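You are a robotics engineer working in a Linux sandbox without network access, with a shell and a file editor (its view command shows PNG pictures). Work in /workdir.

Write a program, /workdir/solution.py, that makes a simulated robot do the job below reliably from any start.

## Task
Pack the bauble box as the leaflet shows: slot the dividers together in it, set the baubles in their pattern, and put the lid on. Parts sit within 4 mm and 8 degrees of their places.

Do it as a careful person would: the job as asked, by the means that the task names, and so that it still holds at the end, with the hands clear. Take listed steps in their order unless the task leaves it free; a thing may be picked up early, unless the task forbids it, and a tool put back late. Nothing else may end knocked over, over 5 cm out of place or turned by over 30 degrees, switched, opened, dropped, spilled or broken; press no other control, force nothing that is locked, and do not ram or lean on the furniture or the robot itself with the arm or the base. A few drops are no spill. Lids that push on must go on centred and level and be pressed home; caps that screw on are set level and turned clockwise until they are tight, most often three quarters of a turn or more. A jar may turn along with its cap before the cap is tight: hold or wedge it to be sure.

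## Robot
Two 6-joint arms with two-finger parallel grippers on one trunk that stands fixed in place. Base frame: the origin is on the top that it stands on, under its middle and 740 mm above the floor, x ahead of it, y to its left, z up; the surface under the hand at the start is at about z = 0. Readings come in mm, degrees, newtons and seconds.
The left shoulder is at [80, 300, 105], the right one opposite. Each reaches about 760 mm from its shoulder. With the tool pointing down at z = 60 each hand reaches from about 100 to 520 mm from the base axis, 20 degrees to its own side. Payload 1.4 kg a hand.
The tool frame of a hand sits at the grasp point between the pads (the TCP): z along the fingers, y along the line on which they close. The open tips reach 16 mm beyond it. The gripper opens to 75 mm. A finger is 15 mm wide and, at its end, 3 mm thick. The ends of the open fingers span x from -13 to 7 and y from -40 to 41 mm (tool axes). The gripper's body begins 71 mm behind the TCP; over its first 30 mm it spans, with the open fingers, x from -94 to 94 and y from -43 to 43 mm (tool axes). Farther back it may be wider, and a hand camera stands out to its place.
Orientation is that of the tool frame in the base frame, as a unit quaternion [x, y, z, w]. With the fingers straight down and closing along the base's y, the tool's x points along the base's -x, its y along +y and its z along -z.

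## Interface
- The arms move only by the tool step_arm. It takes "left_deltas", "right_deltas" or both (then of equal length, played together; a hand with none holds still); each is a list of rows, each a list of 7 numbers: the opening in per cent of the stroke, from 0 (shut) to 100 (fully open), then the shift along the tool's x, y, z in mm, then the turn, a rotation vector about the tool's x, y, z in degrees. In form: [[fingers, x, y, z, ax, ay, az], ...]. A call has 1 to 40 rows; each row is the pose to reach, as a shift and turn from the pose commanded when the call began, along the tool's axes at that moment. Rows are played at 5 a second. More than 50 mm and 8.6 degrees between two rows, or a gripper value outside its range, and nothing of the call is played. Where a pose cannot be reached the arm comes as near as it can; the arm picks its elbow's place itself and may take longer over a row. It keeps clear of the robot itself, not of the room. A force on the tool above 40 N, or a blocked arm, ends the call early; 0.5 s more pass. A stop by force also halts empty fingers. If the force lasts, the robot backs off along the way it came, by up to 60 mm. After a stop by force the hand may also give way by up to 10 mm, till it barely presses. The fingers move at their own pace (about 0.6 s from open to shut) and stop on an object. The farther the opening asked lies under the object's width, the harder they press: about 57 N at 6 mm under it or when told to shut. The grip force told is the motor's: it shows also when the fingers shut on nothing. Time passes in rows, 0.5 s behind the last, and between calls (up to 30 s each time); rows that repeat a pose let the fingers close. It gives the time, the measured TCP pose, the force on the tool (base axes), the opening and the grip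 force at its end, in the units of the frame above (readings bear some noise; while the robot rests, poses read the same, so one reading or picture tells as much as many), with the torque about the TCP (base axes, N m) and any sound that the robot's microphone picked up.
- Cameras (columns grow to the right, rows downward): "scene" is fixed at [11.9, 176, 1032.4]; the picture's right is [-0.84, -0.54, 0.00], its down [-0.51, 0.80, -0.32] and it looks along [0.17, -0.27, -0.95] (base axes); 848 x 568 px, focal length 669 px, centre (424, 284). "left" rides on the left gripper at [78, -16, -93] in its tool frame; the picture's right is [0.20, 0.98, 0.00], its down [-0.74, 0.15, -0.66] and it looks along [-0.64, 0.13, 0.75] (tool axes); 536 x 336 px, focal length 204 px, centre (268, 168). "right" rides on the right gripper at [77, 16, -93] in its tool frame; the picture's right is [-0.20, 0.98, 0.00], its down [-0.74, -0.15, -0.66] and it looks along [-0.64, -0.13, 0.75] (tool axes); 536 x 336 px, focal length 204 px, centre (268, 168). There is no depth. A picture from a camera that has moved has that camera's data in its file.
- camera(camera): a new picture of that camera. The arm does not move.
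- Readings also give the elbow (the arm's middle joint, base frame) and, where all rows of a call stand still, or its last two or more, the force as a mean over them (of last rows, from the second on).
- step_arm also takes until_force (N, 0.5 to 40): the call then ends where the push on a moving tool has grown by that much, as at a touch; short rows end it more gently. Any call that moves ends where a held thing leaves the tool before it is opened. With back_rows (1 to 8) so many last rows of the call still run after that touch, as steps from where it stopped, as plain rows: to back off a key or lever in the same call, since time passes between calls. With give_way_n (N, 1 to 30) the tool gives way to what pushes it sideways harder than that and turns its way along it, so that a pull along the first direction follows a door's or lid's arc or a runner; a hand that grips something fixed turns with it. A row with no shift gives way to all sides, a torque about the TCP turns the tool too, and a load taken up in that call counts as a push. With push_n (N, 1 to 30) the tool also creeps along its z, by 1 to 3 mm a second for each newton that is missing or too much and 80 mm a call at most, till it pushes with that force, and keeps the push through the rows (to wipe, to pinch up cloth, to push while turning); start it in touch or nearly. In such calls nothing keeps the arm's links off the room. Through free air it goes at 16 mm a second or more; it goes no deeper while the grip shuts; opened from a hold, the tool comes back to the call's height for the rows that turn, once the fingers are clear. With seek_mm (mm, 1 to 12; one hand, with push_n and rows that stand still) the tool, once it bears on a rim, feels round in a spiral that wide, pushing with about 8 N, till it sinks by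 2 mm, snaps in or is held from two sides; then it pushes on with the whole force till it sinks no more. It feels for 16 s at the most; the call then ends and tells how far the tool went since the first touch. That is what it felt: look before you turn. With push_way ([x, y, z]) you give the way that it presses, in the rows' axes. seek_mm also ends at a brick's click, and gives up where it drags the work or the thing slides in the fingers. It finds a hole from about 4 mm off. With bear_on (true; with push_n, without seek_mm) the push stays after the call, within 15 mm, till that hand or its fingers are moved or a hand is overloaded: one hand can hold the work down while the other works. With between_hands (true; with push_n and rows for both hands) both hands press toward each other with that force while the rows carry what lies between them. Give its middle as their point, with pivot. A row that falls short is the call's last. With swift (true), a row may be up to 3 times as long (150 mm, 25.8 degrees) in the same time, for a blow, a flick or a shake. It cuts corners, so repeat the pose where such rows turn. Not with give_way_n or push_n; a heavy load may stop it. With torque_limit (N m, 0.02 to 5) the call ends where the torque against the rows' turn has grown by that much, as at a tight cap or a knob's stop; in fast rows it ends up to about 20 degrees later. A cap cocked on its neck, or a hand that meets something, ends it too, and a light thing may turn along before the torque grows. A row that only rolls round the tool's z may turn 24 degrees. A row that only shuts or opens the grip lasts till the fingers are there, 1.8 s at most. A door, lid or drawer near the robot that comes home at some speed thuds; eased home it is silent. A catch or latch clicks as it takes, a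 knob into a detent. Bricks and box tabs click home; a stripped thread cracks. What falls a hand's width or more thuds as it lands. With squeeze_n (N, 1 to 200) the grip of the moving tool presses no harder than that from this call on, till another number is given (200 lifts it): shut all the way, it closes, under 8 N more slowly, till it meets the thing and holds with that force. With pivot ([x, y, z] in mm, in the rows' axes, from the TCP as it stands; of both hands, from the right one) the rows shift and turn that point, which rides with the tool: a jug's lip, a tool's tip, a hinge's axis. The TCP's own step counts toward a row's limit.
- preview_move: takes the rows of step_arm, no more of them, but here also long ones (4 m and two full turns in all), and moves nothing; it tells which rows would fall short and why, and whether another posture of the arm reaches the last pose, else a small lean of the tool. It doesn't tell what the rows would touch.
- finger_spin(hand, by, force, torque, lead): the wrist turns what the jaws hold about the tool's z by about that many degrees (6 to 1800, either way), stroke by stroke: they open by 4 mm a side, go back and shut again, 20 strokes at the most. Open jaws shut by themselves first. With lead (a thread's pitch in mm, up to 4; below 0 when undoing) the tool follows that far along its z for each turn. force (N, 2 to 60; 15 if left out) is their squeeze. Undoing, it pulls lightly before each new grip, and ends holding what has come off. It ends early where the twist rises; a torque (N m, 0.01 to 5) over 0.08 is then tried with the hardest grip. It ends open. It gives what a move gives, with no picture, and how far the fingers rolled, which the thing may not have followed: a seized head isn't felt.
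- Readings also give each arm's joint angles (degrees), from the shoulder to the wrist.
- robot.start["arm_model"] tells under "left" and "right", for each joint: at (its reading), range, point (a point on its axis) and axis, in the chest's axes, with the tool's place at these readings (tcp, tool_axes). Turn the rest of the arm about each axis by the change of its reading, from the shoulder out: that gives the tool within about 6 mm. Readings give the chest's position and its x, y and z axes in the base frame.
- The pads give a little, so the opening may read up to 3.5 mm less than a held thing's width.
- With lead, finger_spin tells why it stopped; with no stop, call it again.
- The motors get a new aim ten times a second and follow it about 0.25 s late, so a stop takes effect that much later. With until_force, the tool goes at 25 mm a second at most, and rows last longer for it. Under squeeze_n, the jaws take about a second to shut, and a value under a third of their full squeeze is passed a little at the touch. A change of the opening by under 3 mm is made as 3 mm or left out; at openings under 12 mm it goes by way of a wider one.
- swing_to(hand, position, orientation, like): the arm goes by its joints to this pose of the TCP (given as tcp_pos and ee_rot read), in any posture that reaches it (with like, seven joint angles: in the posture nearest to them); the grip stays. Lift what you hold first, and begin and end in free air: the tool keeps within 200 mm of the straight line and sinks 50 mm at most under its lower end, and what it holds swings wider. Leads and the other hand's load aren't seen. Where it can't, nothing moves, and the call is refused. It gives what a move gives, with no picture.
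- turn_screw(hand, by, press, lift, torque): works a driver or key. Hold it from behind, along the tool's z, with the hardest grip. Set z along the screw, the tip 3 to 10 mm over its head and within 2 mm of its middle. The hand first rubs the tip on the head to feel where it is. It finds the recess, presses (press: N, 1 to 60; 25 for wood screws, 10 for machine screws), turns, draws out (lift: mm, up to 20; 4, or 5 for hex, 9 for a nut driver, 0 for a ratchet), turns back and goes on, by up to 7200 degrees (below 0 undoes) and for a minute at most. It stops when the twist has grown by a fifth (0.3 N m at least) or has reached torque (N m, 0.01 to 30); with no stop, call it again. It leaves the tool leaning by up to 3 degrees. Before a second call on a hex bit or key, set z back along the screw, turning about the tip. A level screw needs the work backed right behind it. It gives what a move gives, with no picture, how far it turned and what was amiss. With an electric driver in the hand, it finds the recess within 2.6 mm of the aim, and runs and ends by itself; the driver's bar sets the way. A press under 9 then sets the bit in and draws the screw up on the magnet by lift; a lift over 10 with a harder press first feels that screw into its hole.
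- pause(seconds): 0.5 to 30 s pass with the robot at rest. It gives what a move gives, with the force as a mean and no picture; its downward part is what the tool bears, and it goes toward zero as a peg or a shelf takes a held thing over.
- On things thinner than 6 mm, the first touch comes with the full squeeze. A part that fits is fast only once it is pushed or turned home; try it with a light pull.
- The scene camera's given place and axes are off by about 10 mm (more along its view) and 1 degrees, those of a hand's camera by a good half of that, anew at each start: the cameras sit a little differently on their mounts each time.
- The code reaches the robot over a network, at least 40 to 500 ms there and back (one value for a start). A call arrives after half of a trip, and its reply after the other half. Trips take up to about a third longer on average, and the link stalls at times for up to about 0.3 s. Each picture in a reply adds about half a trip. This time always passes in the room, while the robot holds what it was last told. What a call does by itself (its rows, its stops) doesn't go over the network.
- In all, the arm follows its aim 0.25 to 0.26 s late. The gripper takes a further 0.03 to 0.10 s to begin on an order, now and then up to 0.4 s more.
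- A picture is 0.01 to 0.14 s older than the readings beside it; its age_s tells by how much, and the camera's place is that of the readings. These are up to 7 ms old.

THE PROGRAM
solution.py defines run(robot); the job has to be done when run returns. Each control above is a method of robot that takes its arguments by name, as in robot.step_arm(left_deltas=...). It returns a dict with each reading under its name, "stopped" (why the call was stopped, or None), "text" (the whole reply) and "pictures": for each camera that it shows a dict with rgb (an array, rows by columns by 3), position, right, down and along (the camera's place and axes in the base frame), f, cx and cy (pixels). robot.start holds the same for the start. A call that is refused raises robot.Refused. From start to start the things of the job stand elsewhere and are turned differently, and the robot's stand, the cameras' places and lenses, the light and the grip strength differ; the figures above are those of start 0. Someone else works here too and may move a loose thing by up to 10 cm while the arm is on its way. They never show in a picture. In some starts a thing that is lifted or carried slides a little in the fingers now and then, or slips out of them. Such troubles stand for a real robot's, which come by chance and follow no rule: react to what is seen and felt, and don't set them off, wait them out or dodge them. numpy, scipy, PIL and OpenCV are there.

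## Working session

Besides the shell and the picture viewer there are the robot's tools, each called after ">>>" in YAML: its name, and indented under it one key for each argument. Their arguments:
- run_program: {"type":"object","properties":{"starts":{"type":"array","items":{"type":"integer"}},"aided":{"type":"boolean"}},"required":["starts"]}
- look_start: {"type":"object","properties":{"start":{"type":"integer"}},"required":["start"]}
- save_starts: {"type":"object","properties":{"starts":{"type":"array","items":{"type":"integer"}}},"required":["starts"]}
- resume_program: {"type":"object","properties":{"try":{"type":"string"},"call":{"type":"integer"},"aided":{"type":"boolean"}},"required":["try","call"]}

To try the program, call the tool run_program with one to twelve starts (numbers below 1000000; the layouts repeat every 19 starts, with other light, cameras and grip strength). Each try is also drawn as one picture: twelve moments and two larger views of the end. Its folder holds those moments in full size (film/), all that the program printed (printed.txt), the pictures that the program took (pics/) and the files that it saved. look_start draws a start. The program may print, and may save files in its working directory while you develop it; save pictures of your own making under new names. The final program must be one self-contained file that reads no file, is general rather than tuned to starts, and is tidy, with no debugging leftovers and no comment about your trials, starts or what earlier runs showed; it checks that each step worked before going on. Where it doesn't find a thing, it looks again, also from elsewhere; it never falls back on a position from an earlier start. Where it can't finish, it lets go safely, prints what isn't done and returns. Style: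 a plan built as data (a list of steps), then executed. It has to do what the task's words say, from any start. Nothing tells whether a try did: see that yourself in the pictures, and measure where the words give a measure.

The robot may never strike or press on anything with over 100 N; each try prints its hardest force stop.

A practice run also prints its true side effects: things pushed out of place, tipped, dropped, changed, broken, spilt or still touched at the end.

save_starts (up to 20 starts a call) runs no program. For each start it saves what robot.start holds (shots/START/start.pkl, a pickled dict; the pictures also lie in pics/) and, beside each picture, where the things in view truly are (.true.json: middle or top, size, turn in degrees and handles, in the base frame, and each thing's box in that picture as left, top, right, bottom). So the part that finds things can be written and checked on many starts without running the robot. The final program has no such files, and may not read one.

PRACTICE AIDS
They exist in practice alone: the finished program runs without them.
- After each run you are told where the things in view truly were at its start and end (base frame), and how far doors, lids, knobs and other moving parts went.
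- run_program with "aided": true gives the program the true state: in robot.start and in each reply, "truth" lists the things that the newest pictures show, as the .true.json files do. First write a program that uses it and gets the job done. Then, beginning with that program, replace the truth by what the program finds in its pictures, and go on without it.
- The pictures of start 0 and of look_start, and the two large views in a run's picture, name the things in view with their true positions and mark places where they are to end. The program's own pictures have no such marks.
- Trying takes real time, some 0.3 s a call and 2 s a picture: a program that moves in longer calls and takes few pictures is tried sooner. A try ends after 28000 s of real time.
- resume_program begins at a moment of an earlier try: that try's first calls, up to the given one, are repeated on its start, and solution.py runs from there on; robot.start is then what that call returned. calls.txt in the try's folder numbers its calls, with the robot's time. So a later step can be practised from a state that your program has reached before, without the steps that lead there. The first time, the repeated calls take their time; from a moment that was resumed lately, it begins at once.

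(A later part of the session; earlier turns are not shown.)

View /workdir/tmp/s9.png

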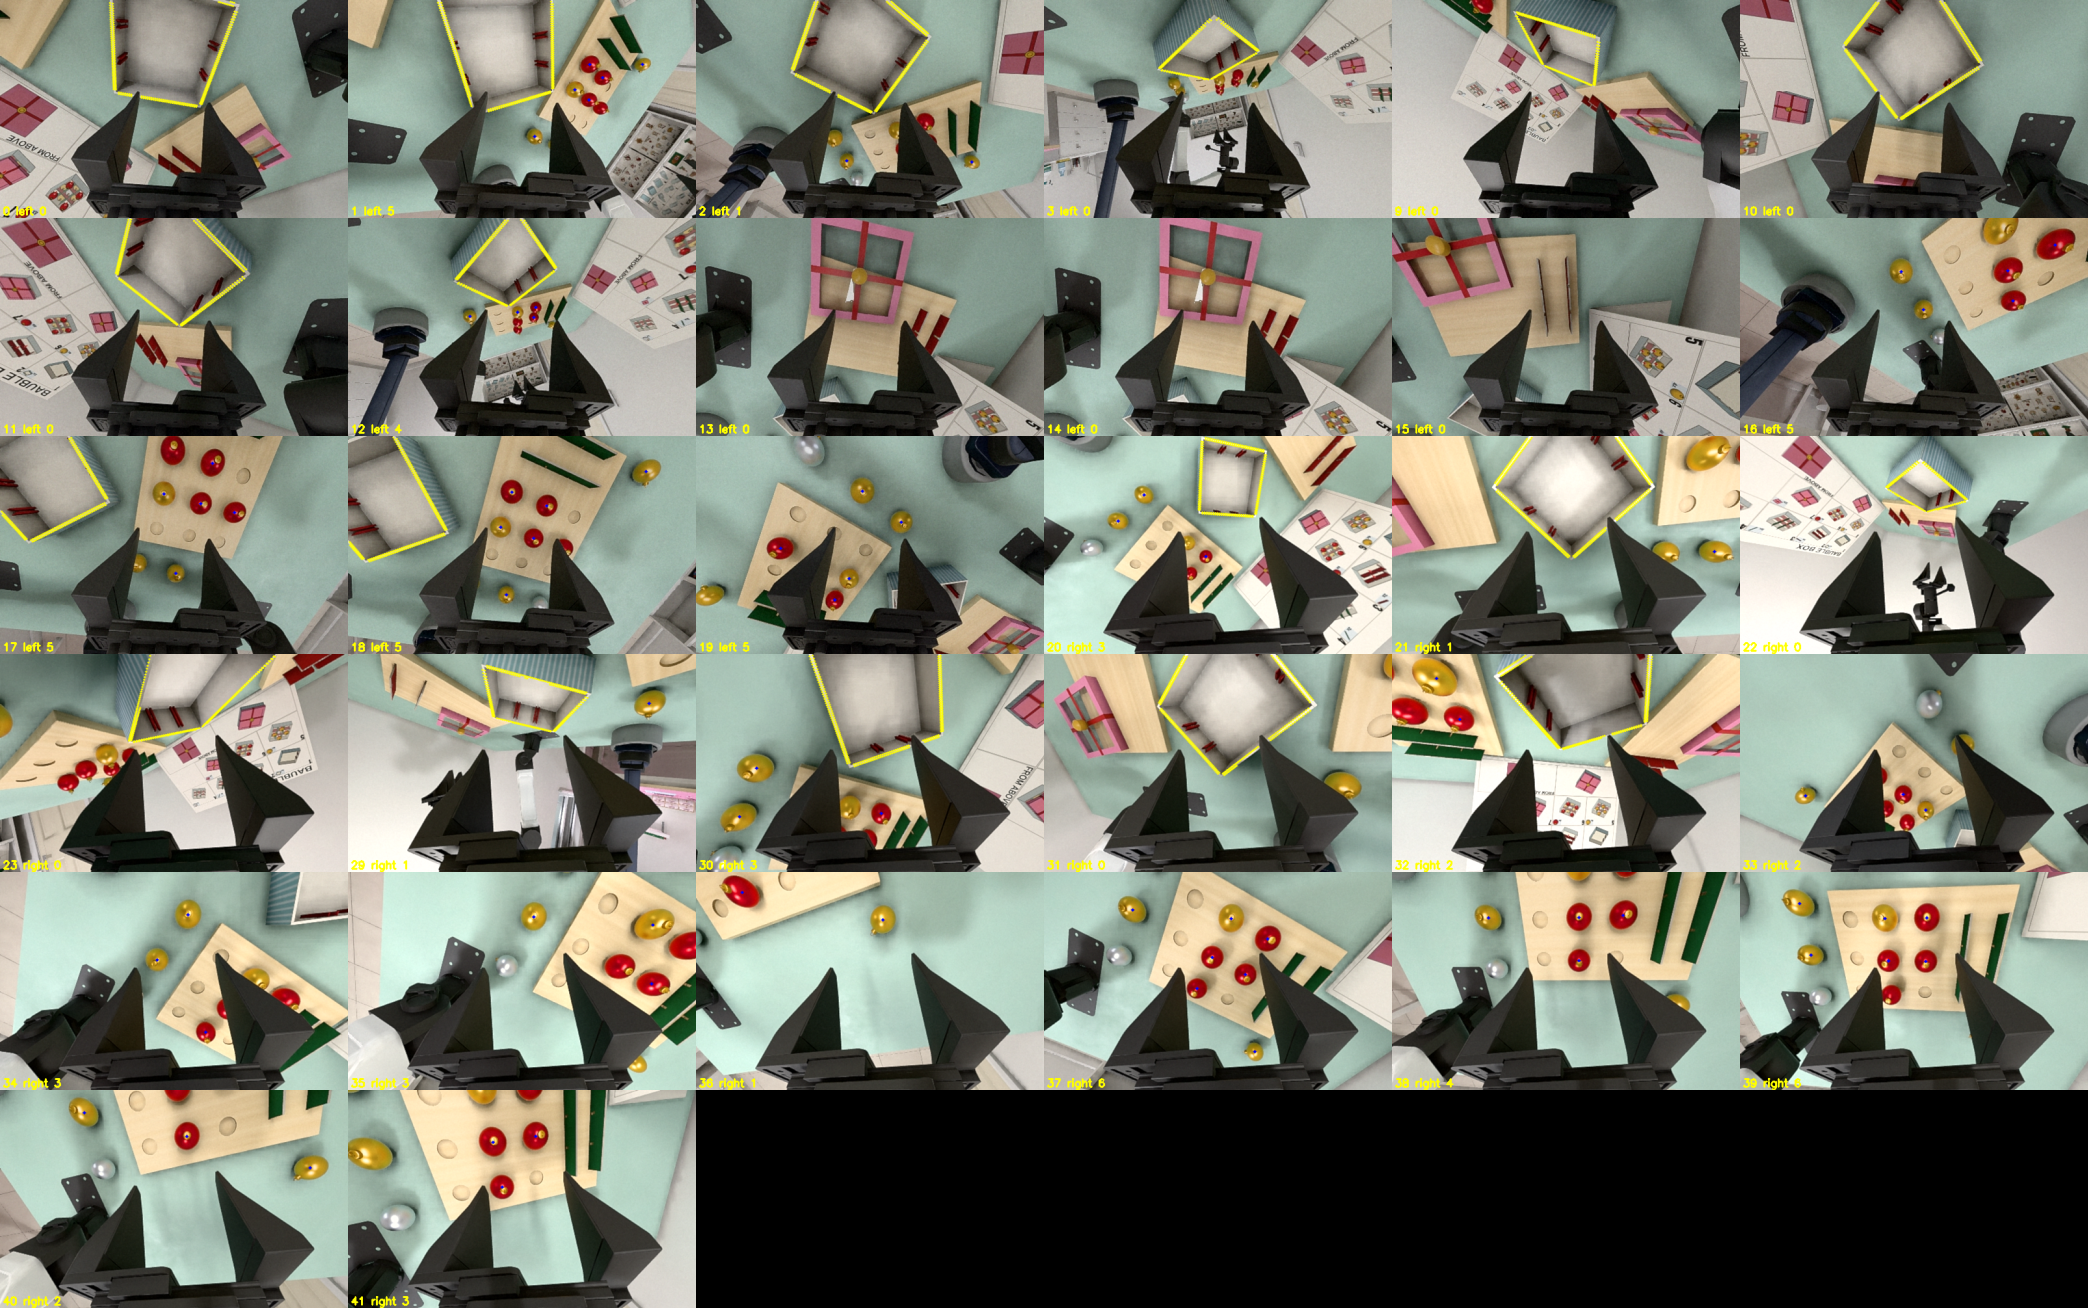

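```bash
cd /workdir; ls; wc -l src/*.py; cat src/ORDER
```

```text
__pycache__
build.sh
pics
runs
shots
solution.py
src
start0
tmp
  191 src/arm.py
   98 src/bauble.py
   97 src/box.py
   76 src/calib.py
   27 src/dev.py
   41 src/exp.py
  127 src/fit.py
  155 src/kin.py
   20 src/plan.py
   47 src/solids.py
   26 src/tips.py
  113 src/view.py
 1018 total
kin.py view.py fit.py box.py tips.py calib.py bauble.py solids.py arm.py plan.py
```

```bash
cd /workdir; cat src/kin.py src/view.py src/fit.py
```

```text
import itertools

import cv2
import numpy as np
from scipy.spatial.transform import Rotation


# Geometry. Lengths are in mm and angles in degrees; poses are 4 x 4 matrices, or stacks of them.

UP = np.array([0.0, 0.0, 1.0])
DOWN = np.diag([-1.0, 1.0, -1.0])


def rot(vec):
    return cv2.Rodrigues(np.radians(np.asarray(vec, float)))[0]


def rotvec(matrix):
    sine = np.array([matrix[2, 1] - matrix[1, 2], matrix[0, 2] - matrix[2, 0], matrix[1, 0] - matrix[0, 1]]) / 2
    size, cosine = np.linalg.norm(sine), (np.trace(matrix) - 1) / 2
    if cosine < -0.9:
        return np.degrees(Rotation.from_matrix(matrix).as_rotvec())
    return sine * np.degrees(np.arctan2(size, cosine)) / max(size, 1e-12)


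def about(axis, angle):
    angle = np.radians(angle)
    a, b = (axis + 1) % 3, (axis + 2) % 3
    out = np.zeros(np.shape(angle) + (3, 3))
    out[..., axis, axis] = 1.0
    out[..., a, a] = out[..., b, b] = np.cos(angle)
    out[..., b, a] = np.sin(angle)
    out[..., a, b] = -out[..., b, a]
    return out


def rx(angle):
    return about(0, angle)


def ry(angle):
    return about(1, angle)


def rz(angle):
    return about(2, angle)


def frame(turn=None, place=(0, 0, 0)):
    turn = np.eye(3) if turn is None else turn
    out = np.zeros(np.broadcast_shapes(np.shape(turn)[:-2], np.shape(place)[:-1]) + (4, 4))
    out[..., :3, :3], out[..., :3, 3], out[..., 3, 3] = turn, place, 1.0
    return out


def inverse(pose):
    turn = np.swapaxes(pose[..., :3, :3], -1, -2)
    return frame(turn, -(turn @ pose[..., :3, 3:])[..., 0])


def apply(pose, points):
    points = np.asarray(points, float)
    shift = pose[..., :3, 3] if points.ndim == 1 else pose[..., None, :3, 3]
    return points @ np.swapaxes(pose[..., :3, :3], -1, -2) + shift


def moved(pose, shift):
    return frame(pose[..., :3, :3], pose[..., :3, 3] + shift)


def twist(step):
    return frame(rot(step[:3]), step[3:])


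def offset_from(prior, pose):
    change = inverse(prior) @ pose
    return np.r_[rotvec(change[:3, :3]), change[:3, 3]]


def unit(vec):
    return np.asarray(vec, float) / np.maximum(np.linalg.norm(vec, axis=-1, keepdims=True), 1e-12)


def wrap(angle, period=360.0):
    return (angle + period / 2) % period - period / 2


def bearing_of(vec):
    return np.degrees(np.arctan2(vec[1], vec[0]))


def yaw_of(pose):
    return bearing_of(pose[:3, 0])


def angle_between(a, b):
    return np.degrees(np.arccos(np.clip(np.sum(unit(a) * unit(b), axis=-1), -1.0, 1.0)))


def flat_pose(x, y, z, yaw):
    return frame(rz(yaw), [x, y, z])


def grid(*choices):
    """Every combination of the choices, as one array for each."""
    return np.array(list(itertools.product(*choices)), float).T


def hand_turn(heading, pitch=0.0, lean=0.0):
    """Tool axes: the camera looks along the heading; pitch swings the fingertips that way."""
    return rz(heading) @ rx(lean) @ ry(-pitch) @ DOWN


class Chain:
    """Closed-form kinematics of one arm."""

    UPPER, FORE, WRIST = 264.0, np.array([245.0, 0.0, 60.0]), 74.0
    WRIST_IN_TOOL = np.array([-44.0, 0.0, -166.3])
    LOW = np.array([-148.0, -88.0, 28.0, -88.0, 2.0, -118.0])
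    HIGH = np.array([173.0, 118.0, 175.0, 88.0, 178.0, 118.0])

    def __init__(self, side):
        self.sign = -1.0 if side == "left" else 1.0
        self.base = np.array([60.0, -300.0 * self.sign, 105.0])

    def solve(self, pose):
        """Joint angles for a tool pose; beyond reach the elbow comes out of its range."""
        x, y, z = np.moveaxis(apply(pose, self.WRIST_IN_TOOL) - self.base, -1, 0)
        bearing = np.degrees(np.arctan2(y, x))
        m = rz(-bearing) @ pose[..., :3, :3] @ DOWN
        pitch = np.arctan2(m[..., 0, 2], m[..., 2, 2])
        lean = -np.degrees(np.arcsin(np.clip(m[..., 1, 2], -1, 1)))
        roll = np.degrees(np.arctan2(m[..., 1, 0], m[..., 1, 1]))
        out, up = np.hypot(x, y) - 20.0 + self.WRIST * np.sin(pitch), z + self.WRIST * np.cos(pitch)
        span, fore = np.maximum(np.hypot(out, up), 1.0), np.linalg.norm(self.FORE)
        at_shoulder = np.arccos(np.clip((self.UPPER ** 2 + span ** 2 - fore ** 2) / (2 * self.UPPER * span), -1, 1))
        at_elbow = np.arccos(np.clip((self.UPPER ** 2 + fore ** 2 - span ** 2) / (2 * self.UPPER * fore), -1, 1))
        q2 = np.degrees(np.arctan2(out, up) - at_shoulder)
        q3 = 180.0 - np.degrees(at_elbow - np.arctan2(self.FORE[2], self.FORE[0]))
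        return np.stack([self.sign * bearing, q2, q3, np.degrees(pitch) + 180.0 - q2 - q3,
                         90.0 - self.sign * lean, -self.sign * roll], axis=-1)

    def links(self, q):
        """Places of shoulder, elbow and wrist hinge, and the tool pose."""
        q1, q2, q3, q4, q5, q6 = np.moveaxis(np.asarray(q, float), -1, 0)
        turn = rz(self.sign * q1)
        shoulder = self.base + 20.0 * turn[..., 0]
        elbow = shoulder + self.UPPER * (turn @ ry(q2))[..., 2]
        hinge = elbow + turn @ ry(q2 + q3 - 90) @ self.FORE
        turn = turn @ ry(q2 + q3 + q4 - 180)
        axes = turn @ rx(-self.sign * (q5 - 90)) @ rz(-self.sign * q6) @ DOWN
        return shoulder, elbow, hinge, frame(axes, hinge - self.WRIST * turn[..., 2] - axes @ self.WRIST_IN_TOOL)

    def tool(self, q):
        return self.links(q)[3]


CELL = 3.0
MAP = np.stack(np.meshgrid(np.arange(-30.0, 650.0, CELL), np.arange(-650.0, 750.0, CELL), indexing="ij"), axis=2)


def ramp(value, low, high):
    return np.clip((value - low) / (high - low), 0.0, 1.0)


def picture_pose(picture):
    axes = np.column_stack([picture["right"], picture["down"], picture["along"]])
    return frame(Rotation.from_matrix(axes).as_matrix(), picture["position"])


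class View:
    """One picture, balanced on the table's colour, with its camera."""

    TABLE = np.array([0.87, 1.0, 0.93])

    def __init__(self, picture, balance=None):
        raw = np.asarray(picture["rgb"], np.float32)
        self.pose = picture_pose(picture)
        self.f = float(picture["f"])
        self.centre = np.array([picture["cx"] - 0.5, picture["cy"] - 0.5])
        self.height, self.width = raw.shape[:2]
        self.balance = self.find_balance(raw) if balance is None else balance
        self.rgb = raw * self.balance.astype(np.float32)
        self.soft = cv2.GaussianBlur(self.rgb, (0, 0), 0.7)
        r, g, b = np.moveaxis(self.soft + 6.0, 2, 0)
        self.warm, self.blue, self.top = np.log(r / g), np.log(b / g), self.soft.max(axis=2)
        self.table = (np.hypot(self.warm + 0.135, self.blue + 0.07) < 0.075) & (self.top > 45)
        self.level = float(np.percentile(g[self.table], 70)) if self.table.sum() > 500 else 180.0
        self.grey = self.rgb @ np.float32([0.4, 0.5, 0.1])
        self.maps = {}

    def shade(self, name):
        """How much each pixel looks like the named colour, from 0 to 1."""
        if name not in self.maps:
            warm, blue, light = self.warm, self.blue, self.top / self.level
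            self.maps[name] = {
                "red": lambda: ramp(warm, 0.55, 0.95) * ramp(blue, -0.9, -0.6),
                "green": lambda: ramp(-warm, 0.25, 0.45) * ramp(-blue, 0.15, 0.35),
                "gold": lambda: ramp(-blue, 0.6, 0.9) * ramp(-warm, -0.9, -0.65) * ramp(warm, -0.25, -0.1),
                "pink": lambda: ramp(warm, 0.2, 0.32) * ramp(-warm, -1.0, -0.8) * ramp(blue, 0.02, 0.1),
                "pale": lambda: ramp(light, 0.55, 0.8) * ramp(blue, -0.26, -0.18) * ramp(warm, -0.11, -0.04)
                * ramp(-warm, -0.3, -0.2),
                "plain": lambda: ramp(light, 0.25, 0.4) * ramp(blue, -0.24, -0.17) * ramp(warm, -0.09, -0.03)
                * ramp(-warm, -0.3, -0.2),
                "black": lambda: ramp(-light, -0.5, -0.38) * ramp(-np.hypot(warm, blue), -0.55, -0.4),
            }[name]().astype(np.float32)
        return self.maps[name]

    @classmethod
    def find_balance(cls, raw):
        small = cv2.resize(raw, None, fx=0.25, fy=0.25, interpolation=cv2.INTER_AREA).reshape(-1, 3)
        small = small[(small[:, 1] > 80) & (small.max(axis=1) < 245)] + 1.0
        tint = np.log(small[:, [0, 2]] / small[:, [1]])
        tint = tint[(tint[:, 0] < -0.03) & (tint[:, 0] + tint[:, 1] < -0.17) & (tint[:, 1] > -0.4)]
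        if len(tint) < 100:
            return np.ones(3)
        mode = np.median(tint, axis=0)
        for reach in (0.1, 0.06, 0.04):
            near = np.linalg.norm(tint - mode, axis=1) < reach
            mode = tint[near].mean(axis=0) if near.any() else mode
        return cls.TABLE / np.exp([mode[0], 0.0, mode[1]])

    def pixels(self, points):
        """Pixels of points given in the camera's frame."""
        points = np.asarray(points, float)
        return self.centre + self.f * points[..., :2] / np.maximum(points[..., 2:], 0.01)

    def rays(self, pixels):
        flat = (np.asarray(pixels, float) - self.centre) / self.f
        rays = np.concatenate([flat, np.ones_like(flat[..., :1])], axis=-1)
        return rays / np.linalg.norm(rays, axis=-1, keepdims=True)

    def inside(self, pixels, border=2.0):
        return ((pixels[..., 0] > border) & (pixels[..., 0] < self.width - 1 - border)
                & (pixels[..., 1] > border) & (pixels[..., 1] < self.height - 1 - border))

    def project(self, points):
        """Pixels of points given in the base frame."""
        return self.pixels(apply(inverse(self.pose), points))

    def covered(self):
        """Where the hand hides the view."""
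        if "covered" not in self.maps:
            count, labels = cv2.connectedComponents((self.shade("black") > 0.5).astype(np.uint8))
            rooted = np.isin(labels, labels[-3:, 150:-150]) & (labels > 0) & (np.arange(self.height) > 105)[:, None]
            self.maps["covered"] = cv2.dilate(rooted.astype(np.float32), np.ones((5, 5), np.uint8))
        return self.maps["covered"]

    def from_above(self, image, z):
        """An image laid out on the level plane at height z, on the cells of MAP, and where it is in sight."""
        seen = apply(inverse(self.pose), np.concatenate([MAP, np.full(MAP.shape[:2] + (1,), z)], axis=2))
        pixels = self.pixels(seen)
        steep = self.pose[2, 3] - z > 0.42 * np.linalg.norm(seen, axis=2)
        sight = (seen[..., 2] > 20) & steep & self.inside(pixels) & (sample(self.covered(), pixels) < 0.5)
        return sample(image, pixels) * sight, sight.astype(np.float32)

    def on_plane(self, pixels, z):
        rays = self.rays(pixels) @ self.pose[:3, :3].T
        return self.pose[:3, 3] + rays * (z - self.pose[2, 3]) / np.minimum(rays[..., 2:], -0.02)


def sample(image, pixels):
    """Bilinear samples of an image at an array of pixels."""
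    flat = np.asarray(pixels, np.float32).reshape(-1, 2)
    padded = np.zeros((-(-max(len(flat), 1) // 512) * 512, 2), np.float32)
    padded[:len(flat)] = flat
    out = cv2.remap(image, padded.reshape(-1, 512, 2), None, cv2.INTER_LINEAR, borderMode=cv2.BORDER_REPLICATE)
    return out.reshape((-1,) + image.shape[2:])[:len(flat)].reshape(np.shape(pixels)[:-1] + image.shape[2:])


class Edge:
    """A straight edge of a model; its colour lies on the side opposite to 'out'."""

    def __init__(self, a, b, out, colour, brighter, weight=1.0):
        self.a, self.b, self.out = np.array(a, float), np.array(b, float), np.array(out, float)
        self.colour, self.brighter, self.weight = colour, brighter, weight


def shadowed(points, eye, blocks):
    """Which points are hidden from the eye by blocks given as (low corner, high corner)."""
    if not len(blocks):
        return np.zeros(len(points), bool)
    blocks = np.asarray(blocks, float)
    way = (points - eye)[:, None, :]
    way = np.where(np.abs(way) < 1e-6, 1e-6, way)
    first, second = (blocks[:, 0] + 0.15 - eye) / way, (blocks[:, 1] - 0.15 - eye) / way
    enter, leave = np.minimum(first, second).max(axis=2), np.maximum(first, second).min(axis=2)
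    return ((enter < leave) & (enter < 1.0) & (leave > 0.0)).any(axis=1)


def edge_samples(view, pose, edge, blocks=(), covered=None, spacing=3.0):
    """Model points along an edge that are in sight, with their pixels and outward normals."""
    ends = apply(pose, [edge.a, edge.b])
    if ends[:, 2].max() < 25.0:
        return None
    length = np.linalg.norm(np.diff(view.pixels(np.c_[ends[:, :2], np.maximum(ends[:, 2], 25.0)]), axis=0))
    count = int(np.clip(length / spacing, 2, 60))
    points = edge.a + np.outer((np.arange(count) + 0.5) / count, edge.b - edge.a)
    seen = apply(pose, points)
    pixels = view.pixels(seen)
    keep = (seen[:, 2] > 25.0) & view.inside(pixels) & ~shadowed(points, inverse(pose)[:3, 3], blocks)
    if covered is not None:
        keep &= sample(covered, pixels) < 0.3
    if keep.sum() < 2 or length < 3.0:
        return None
    points, pixels = points[keep], pixels[keep]
    along = unit(pixels[-1] - pixels[0])
    normal = np.array([-along[1], along[0]])
    outward = view.pixels(apply(pose, points[len(points) // 2] + 0.1 * edge.out)) - pixels[len(points) // 2]
    return points, pixels, normal * (1.0 if normal @ outward > 0 else -1.0)


def edge_response(view, edge, pixels, normal, reach):
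    """Strength of the wanted edge at each offset along the normal."""
    offsets = np.arange(-reach - 1.5, reach + 1.51, 0.5)
    spots = pixels[:, None, :] + offsets[None, :, None] * normal
    along = np.array([normal[1], -normal[0]])
    grey = sum(sample(view.grey, spots + k * along) for k in (-1.0, 0.0, 1.0)) / 3.0
    step = (grey[:, 1:-5] + grey[:, 2:-4] - grey[:, 4:-2] - grey[:, 5:-1]) / (2.0 * view.level)
    step = step * edge.brighter if edge.brighter else np.abs(step)
    shade = sample(view.shade(edge.colour), spots)
    gate = np.maximum(shade[:, :-6], shade[:, 1:-5])
    gate = cv2.dilate(gate, np.ones((1, 3), np.uint8))
    gate = gate * view.inside(spots[:, 3:-3], 1.0)
    return offsets[3:-3], step, gate


def match_edges(view, pose, edges, reach, blocks=(), covered=None, whole=False):
    """Finds the edges in the picture: rows of model point, normal, target offset, weight and edge number."""
    rows, looked = [], np.zeros(len(edges))
    for number, edge in enumerate(edges):
        found = edge_samples(view, pose, edge, blocks, covered)
        if found is None:
            continue
        points, pixels, normal = found
        looked[number] = len(points)
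        offsets, step, gate = edge_response(view, edge, pixels, normal, reach)
        score = np.maximum(step, 0.0) * gate
        index = np.arange(len(points))
        if whole and len(points) >= 6:
            ends = np.arange(0, len(offsets), 2)
            share = np.linalg.norm(pixels - pixels[0], axis=1) / np.linalg.norm(pixels[-1] - pixels[0])
            path = np.rint(ends[:, None, None] * (1 - share) + ends[None, :, None] * share).astype(int)
            total = np.minimum(cv2.dilate(score, np.ones((1, 3), np.uint8)), 0.2)[index, path].sum(axis=2)
            total *= 1.0 - 0.15 * (offsets[ends, None] ** 2 + offsets[None, ends] ** 2) / reach ** 2
            line = path[np.unravel_index(np.argmax(total), total.shape)]
            score = score * (np.abs(np.arange(len(offsets)) - line[:, None]) <= 3)
        best = np.argmax(np.sqrt(score) * (1.0 - 0.5 * (offsets / reach) ** 2), axis=1)
        best = np.clip(best, 1, len(offsets) - 2)
        for _ in range(2):
            best = np.clip(best + np.argmax(step[index[:, None], best[:, None] + [-1, 0, 1]], axis=1) - 1,
                           1, len(offsets) - 2)
        before, peak, after = (step[index, best + k] for k in (-1, 0, 1))
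        good = (score[index, best] > 0.03) & (peak >= before) & (peak >= after)
        shift = offsets[best] + 0.25 * (after - before) / np.maximum(2 * peak - before - after, 1e-6)
        weight = edge.weight * np.minimum(score[index, best] / 0.1, 1.0)
        rows.append(np.c_[points, np.tile(normal, (len(points), 1)), pixels @ normal + shift, weight,
                          np.full(len(points), number)][good])
    return (np.vstack(rows) if rows else np.zeros((0, 8))), looked


def misses(view, pose, rows):
    return np.sum(view.pixels(apply(pose, rows[:, :3])) * rows[:, 3:5], axis=1) - rows[:, 5]


def solve_pose(view, pose, rows, prior, spread, scale):
    """Robust least squares for the model's pose in the camera; also gives its covariance."""
    stiff = np.diag(1.0 / np.asarray(spread, float) ** 2)
    total = stiff
    for tolerance in (4 * scale, 2 * scale, scale, scale, scale):
        miss = misses(view, pose, rows)
        seen = apply(pose, rows[:, :3])
        slope = np.c_[rows[:, 3:5], -np.sum(rows[:, 3:5] * seen[:, :2], axis=1) / seen[:, 2]]
        slope = (slope * view.f / seen[:, 2:]) @ pose[:3, :3]
        jacobian = np.c_[np.radians(np.cross(rows[:, :3], slope)), slope]
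        weight = 2.0 * rows[:, 6] / (1.0 + (miss / tolerance) ** 2) ** 2
        total = jacobian.T @ (jacobian * weight[:, None]) + stiff
        pose = pose @ twist(-np.linalg.solve(total, jacobian.T @ (weight * miss) + stiff @ offset_from(prior, pose)))
    return pose, np.linalg.inv(total)


class Fit:
    """A model's pose in a camera, and how well the picture bears it out."""

    def __init__(self, view, pose, edges, spread, reaches, covered=None, blocks=(), prior=None):
        prior = pose if prior is None else prior
        for reach in reaches:
            wanted = edges(pose) if callable(edges) else edges
            rows, looked = match_edges(view, pose, wanted, reach, blocks, covered, whole=reach > 3)
            pose, self.covariance = solve_pose(view, pose, rows, prior, spread, 0.5 + 0.12 * reach)
        self.view, self.pose, self.rows, self.looked = view, pose, rows, looked
        self.good = np.abs(misses(view, pose, rows)) < 0.9
        self.hits = np.bincount(rows[self.good, 7].astype(int), minlength=len(looked))
        self.support = self.hits.sum() / max(looked.sum(), 1.0)
        self.place = view.pose @ pose
```

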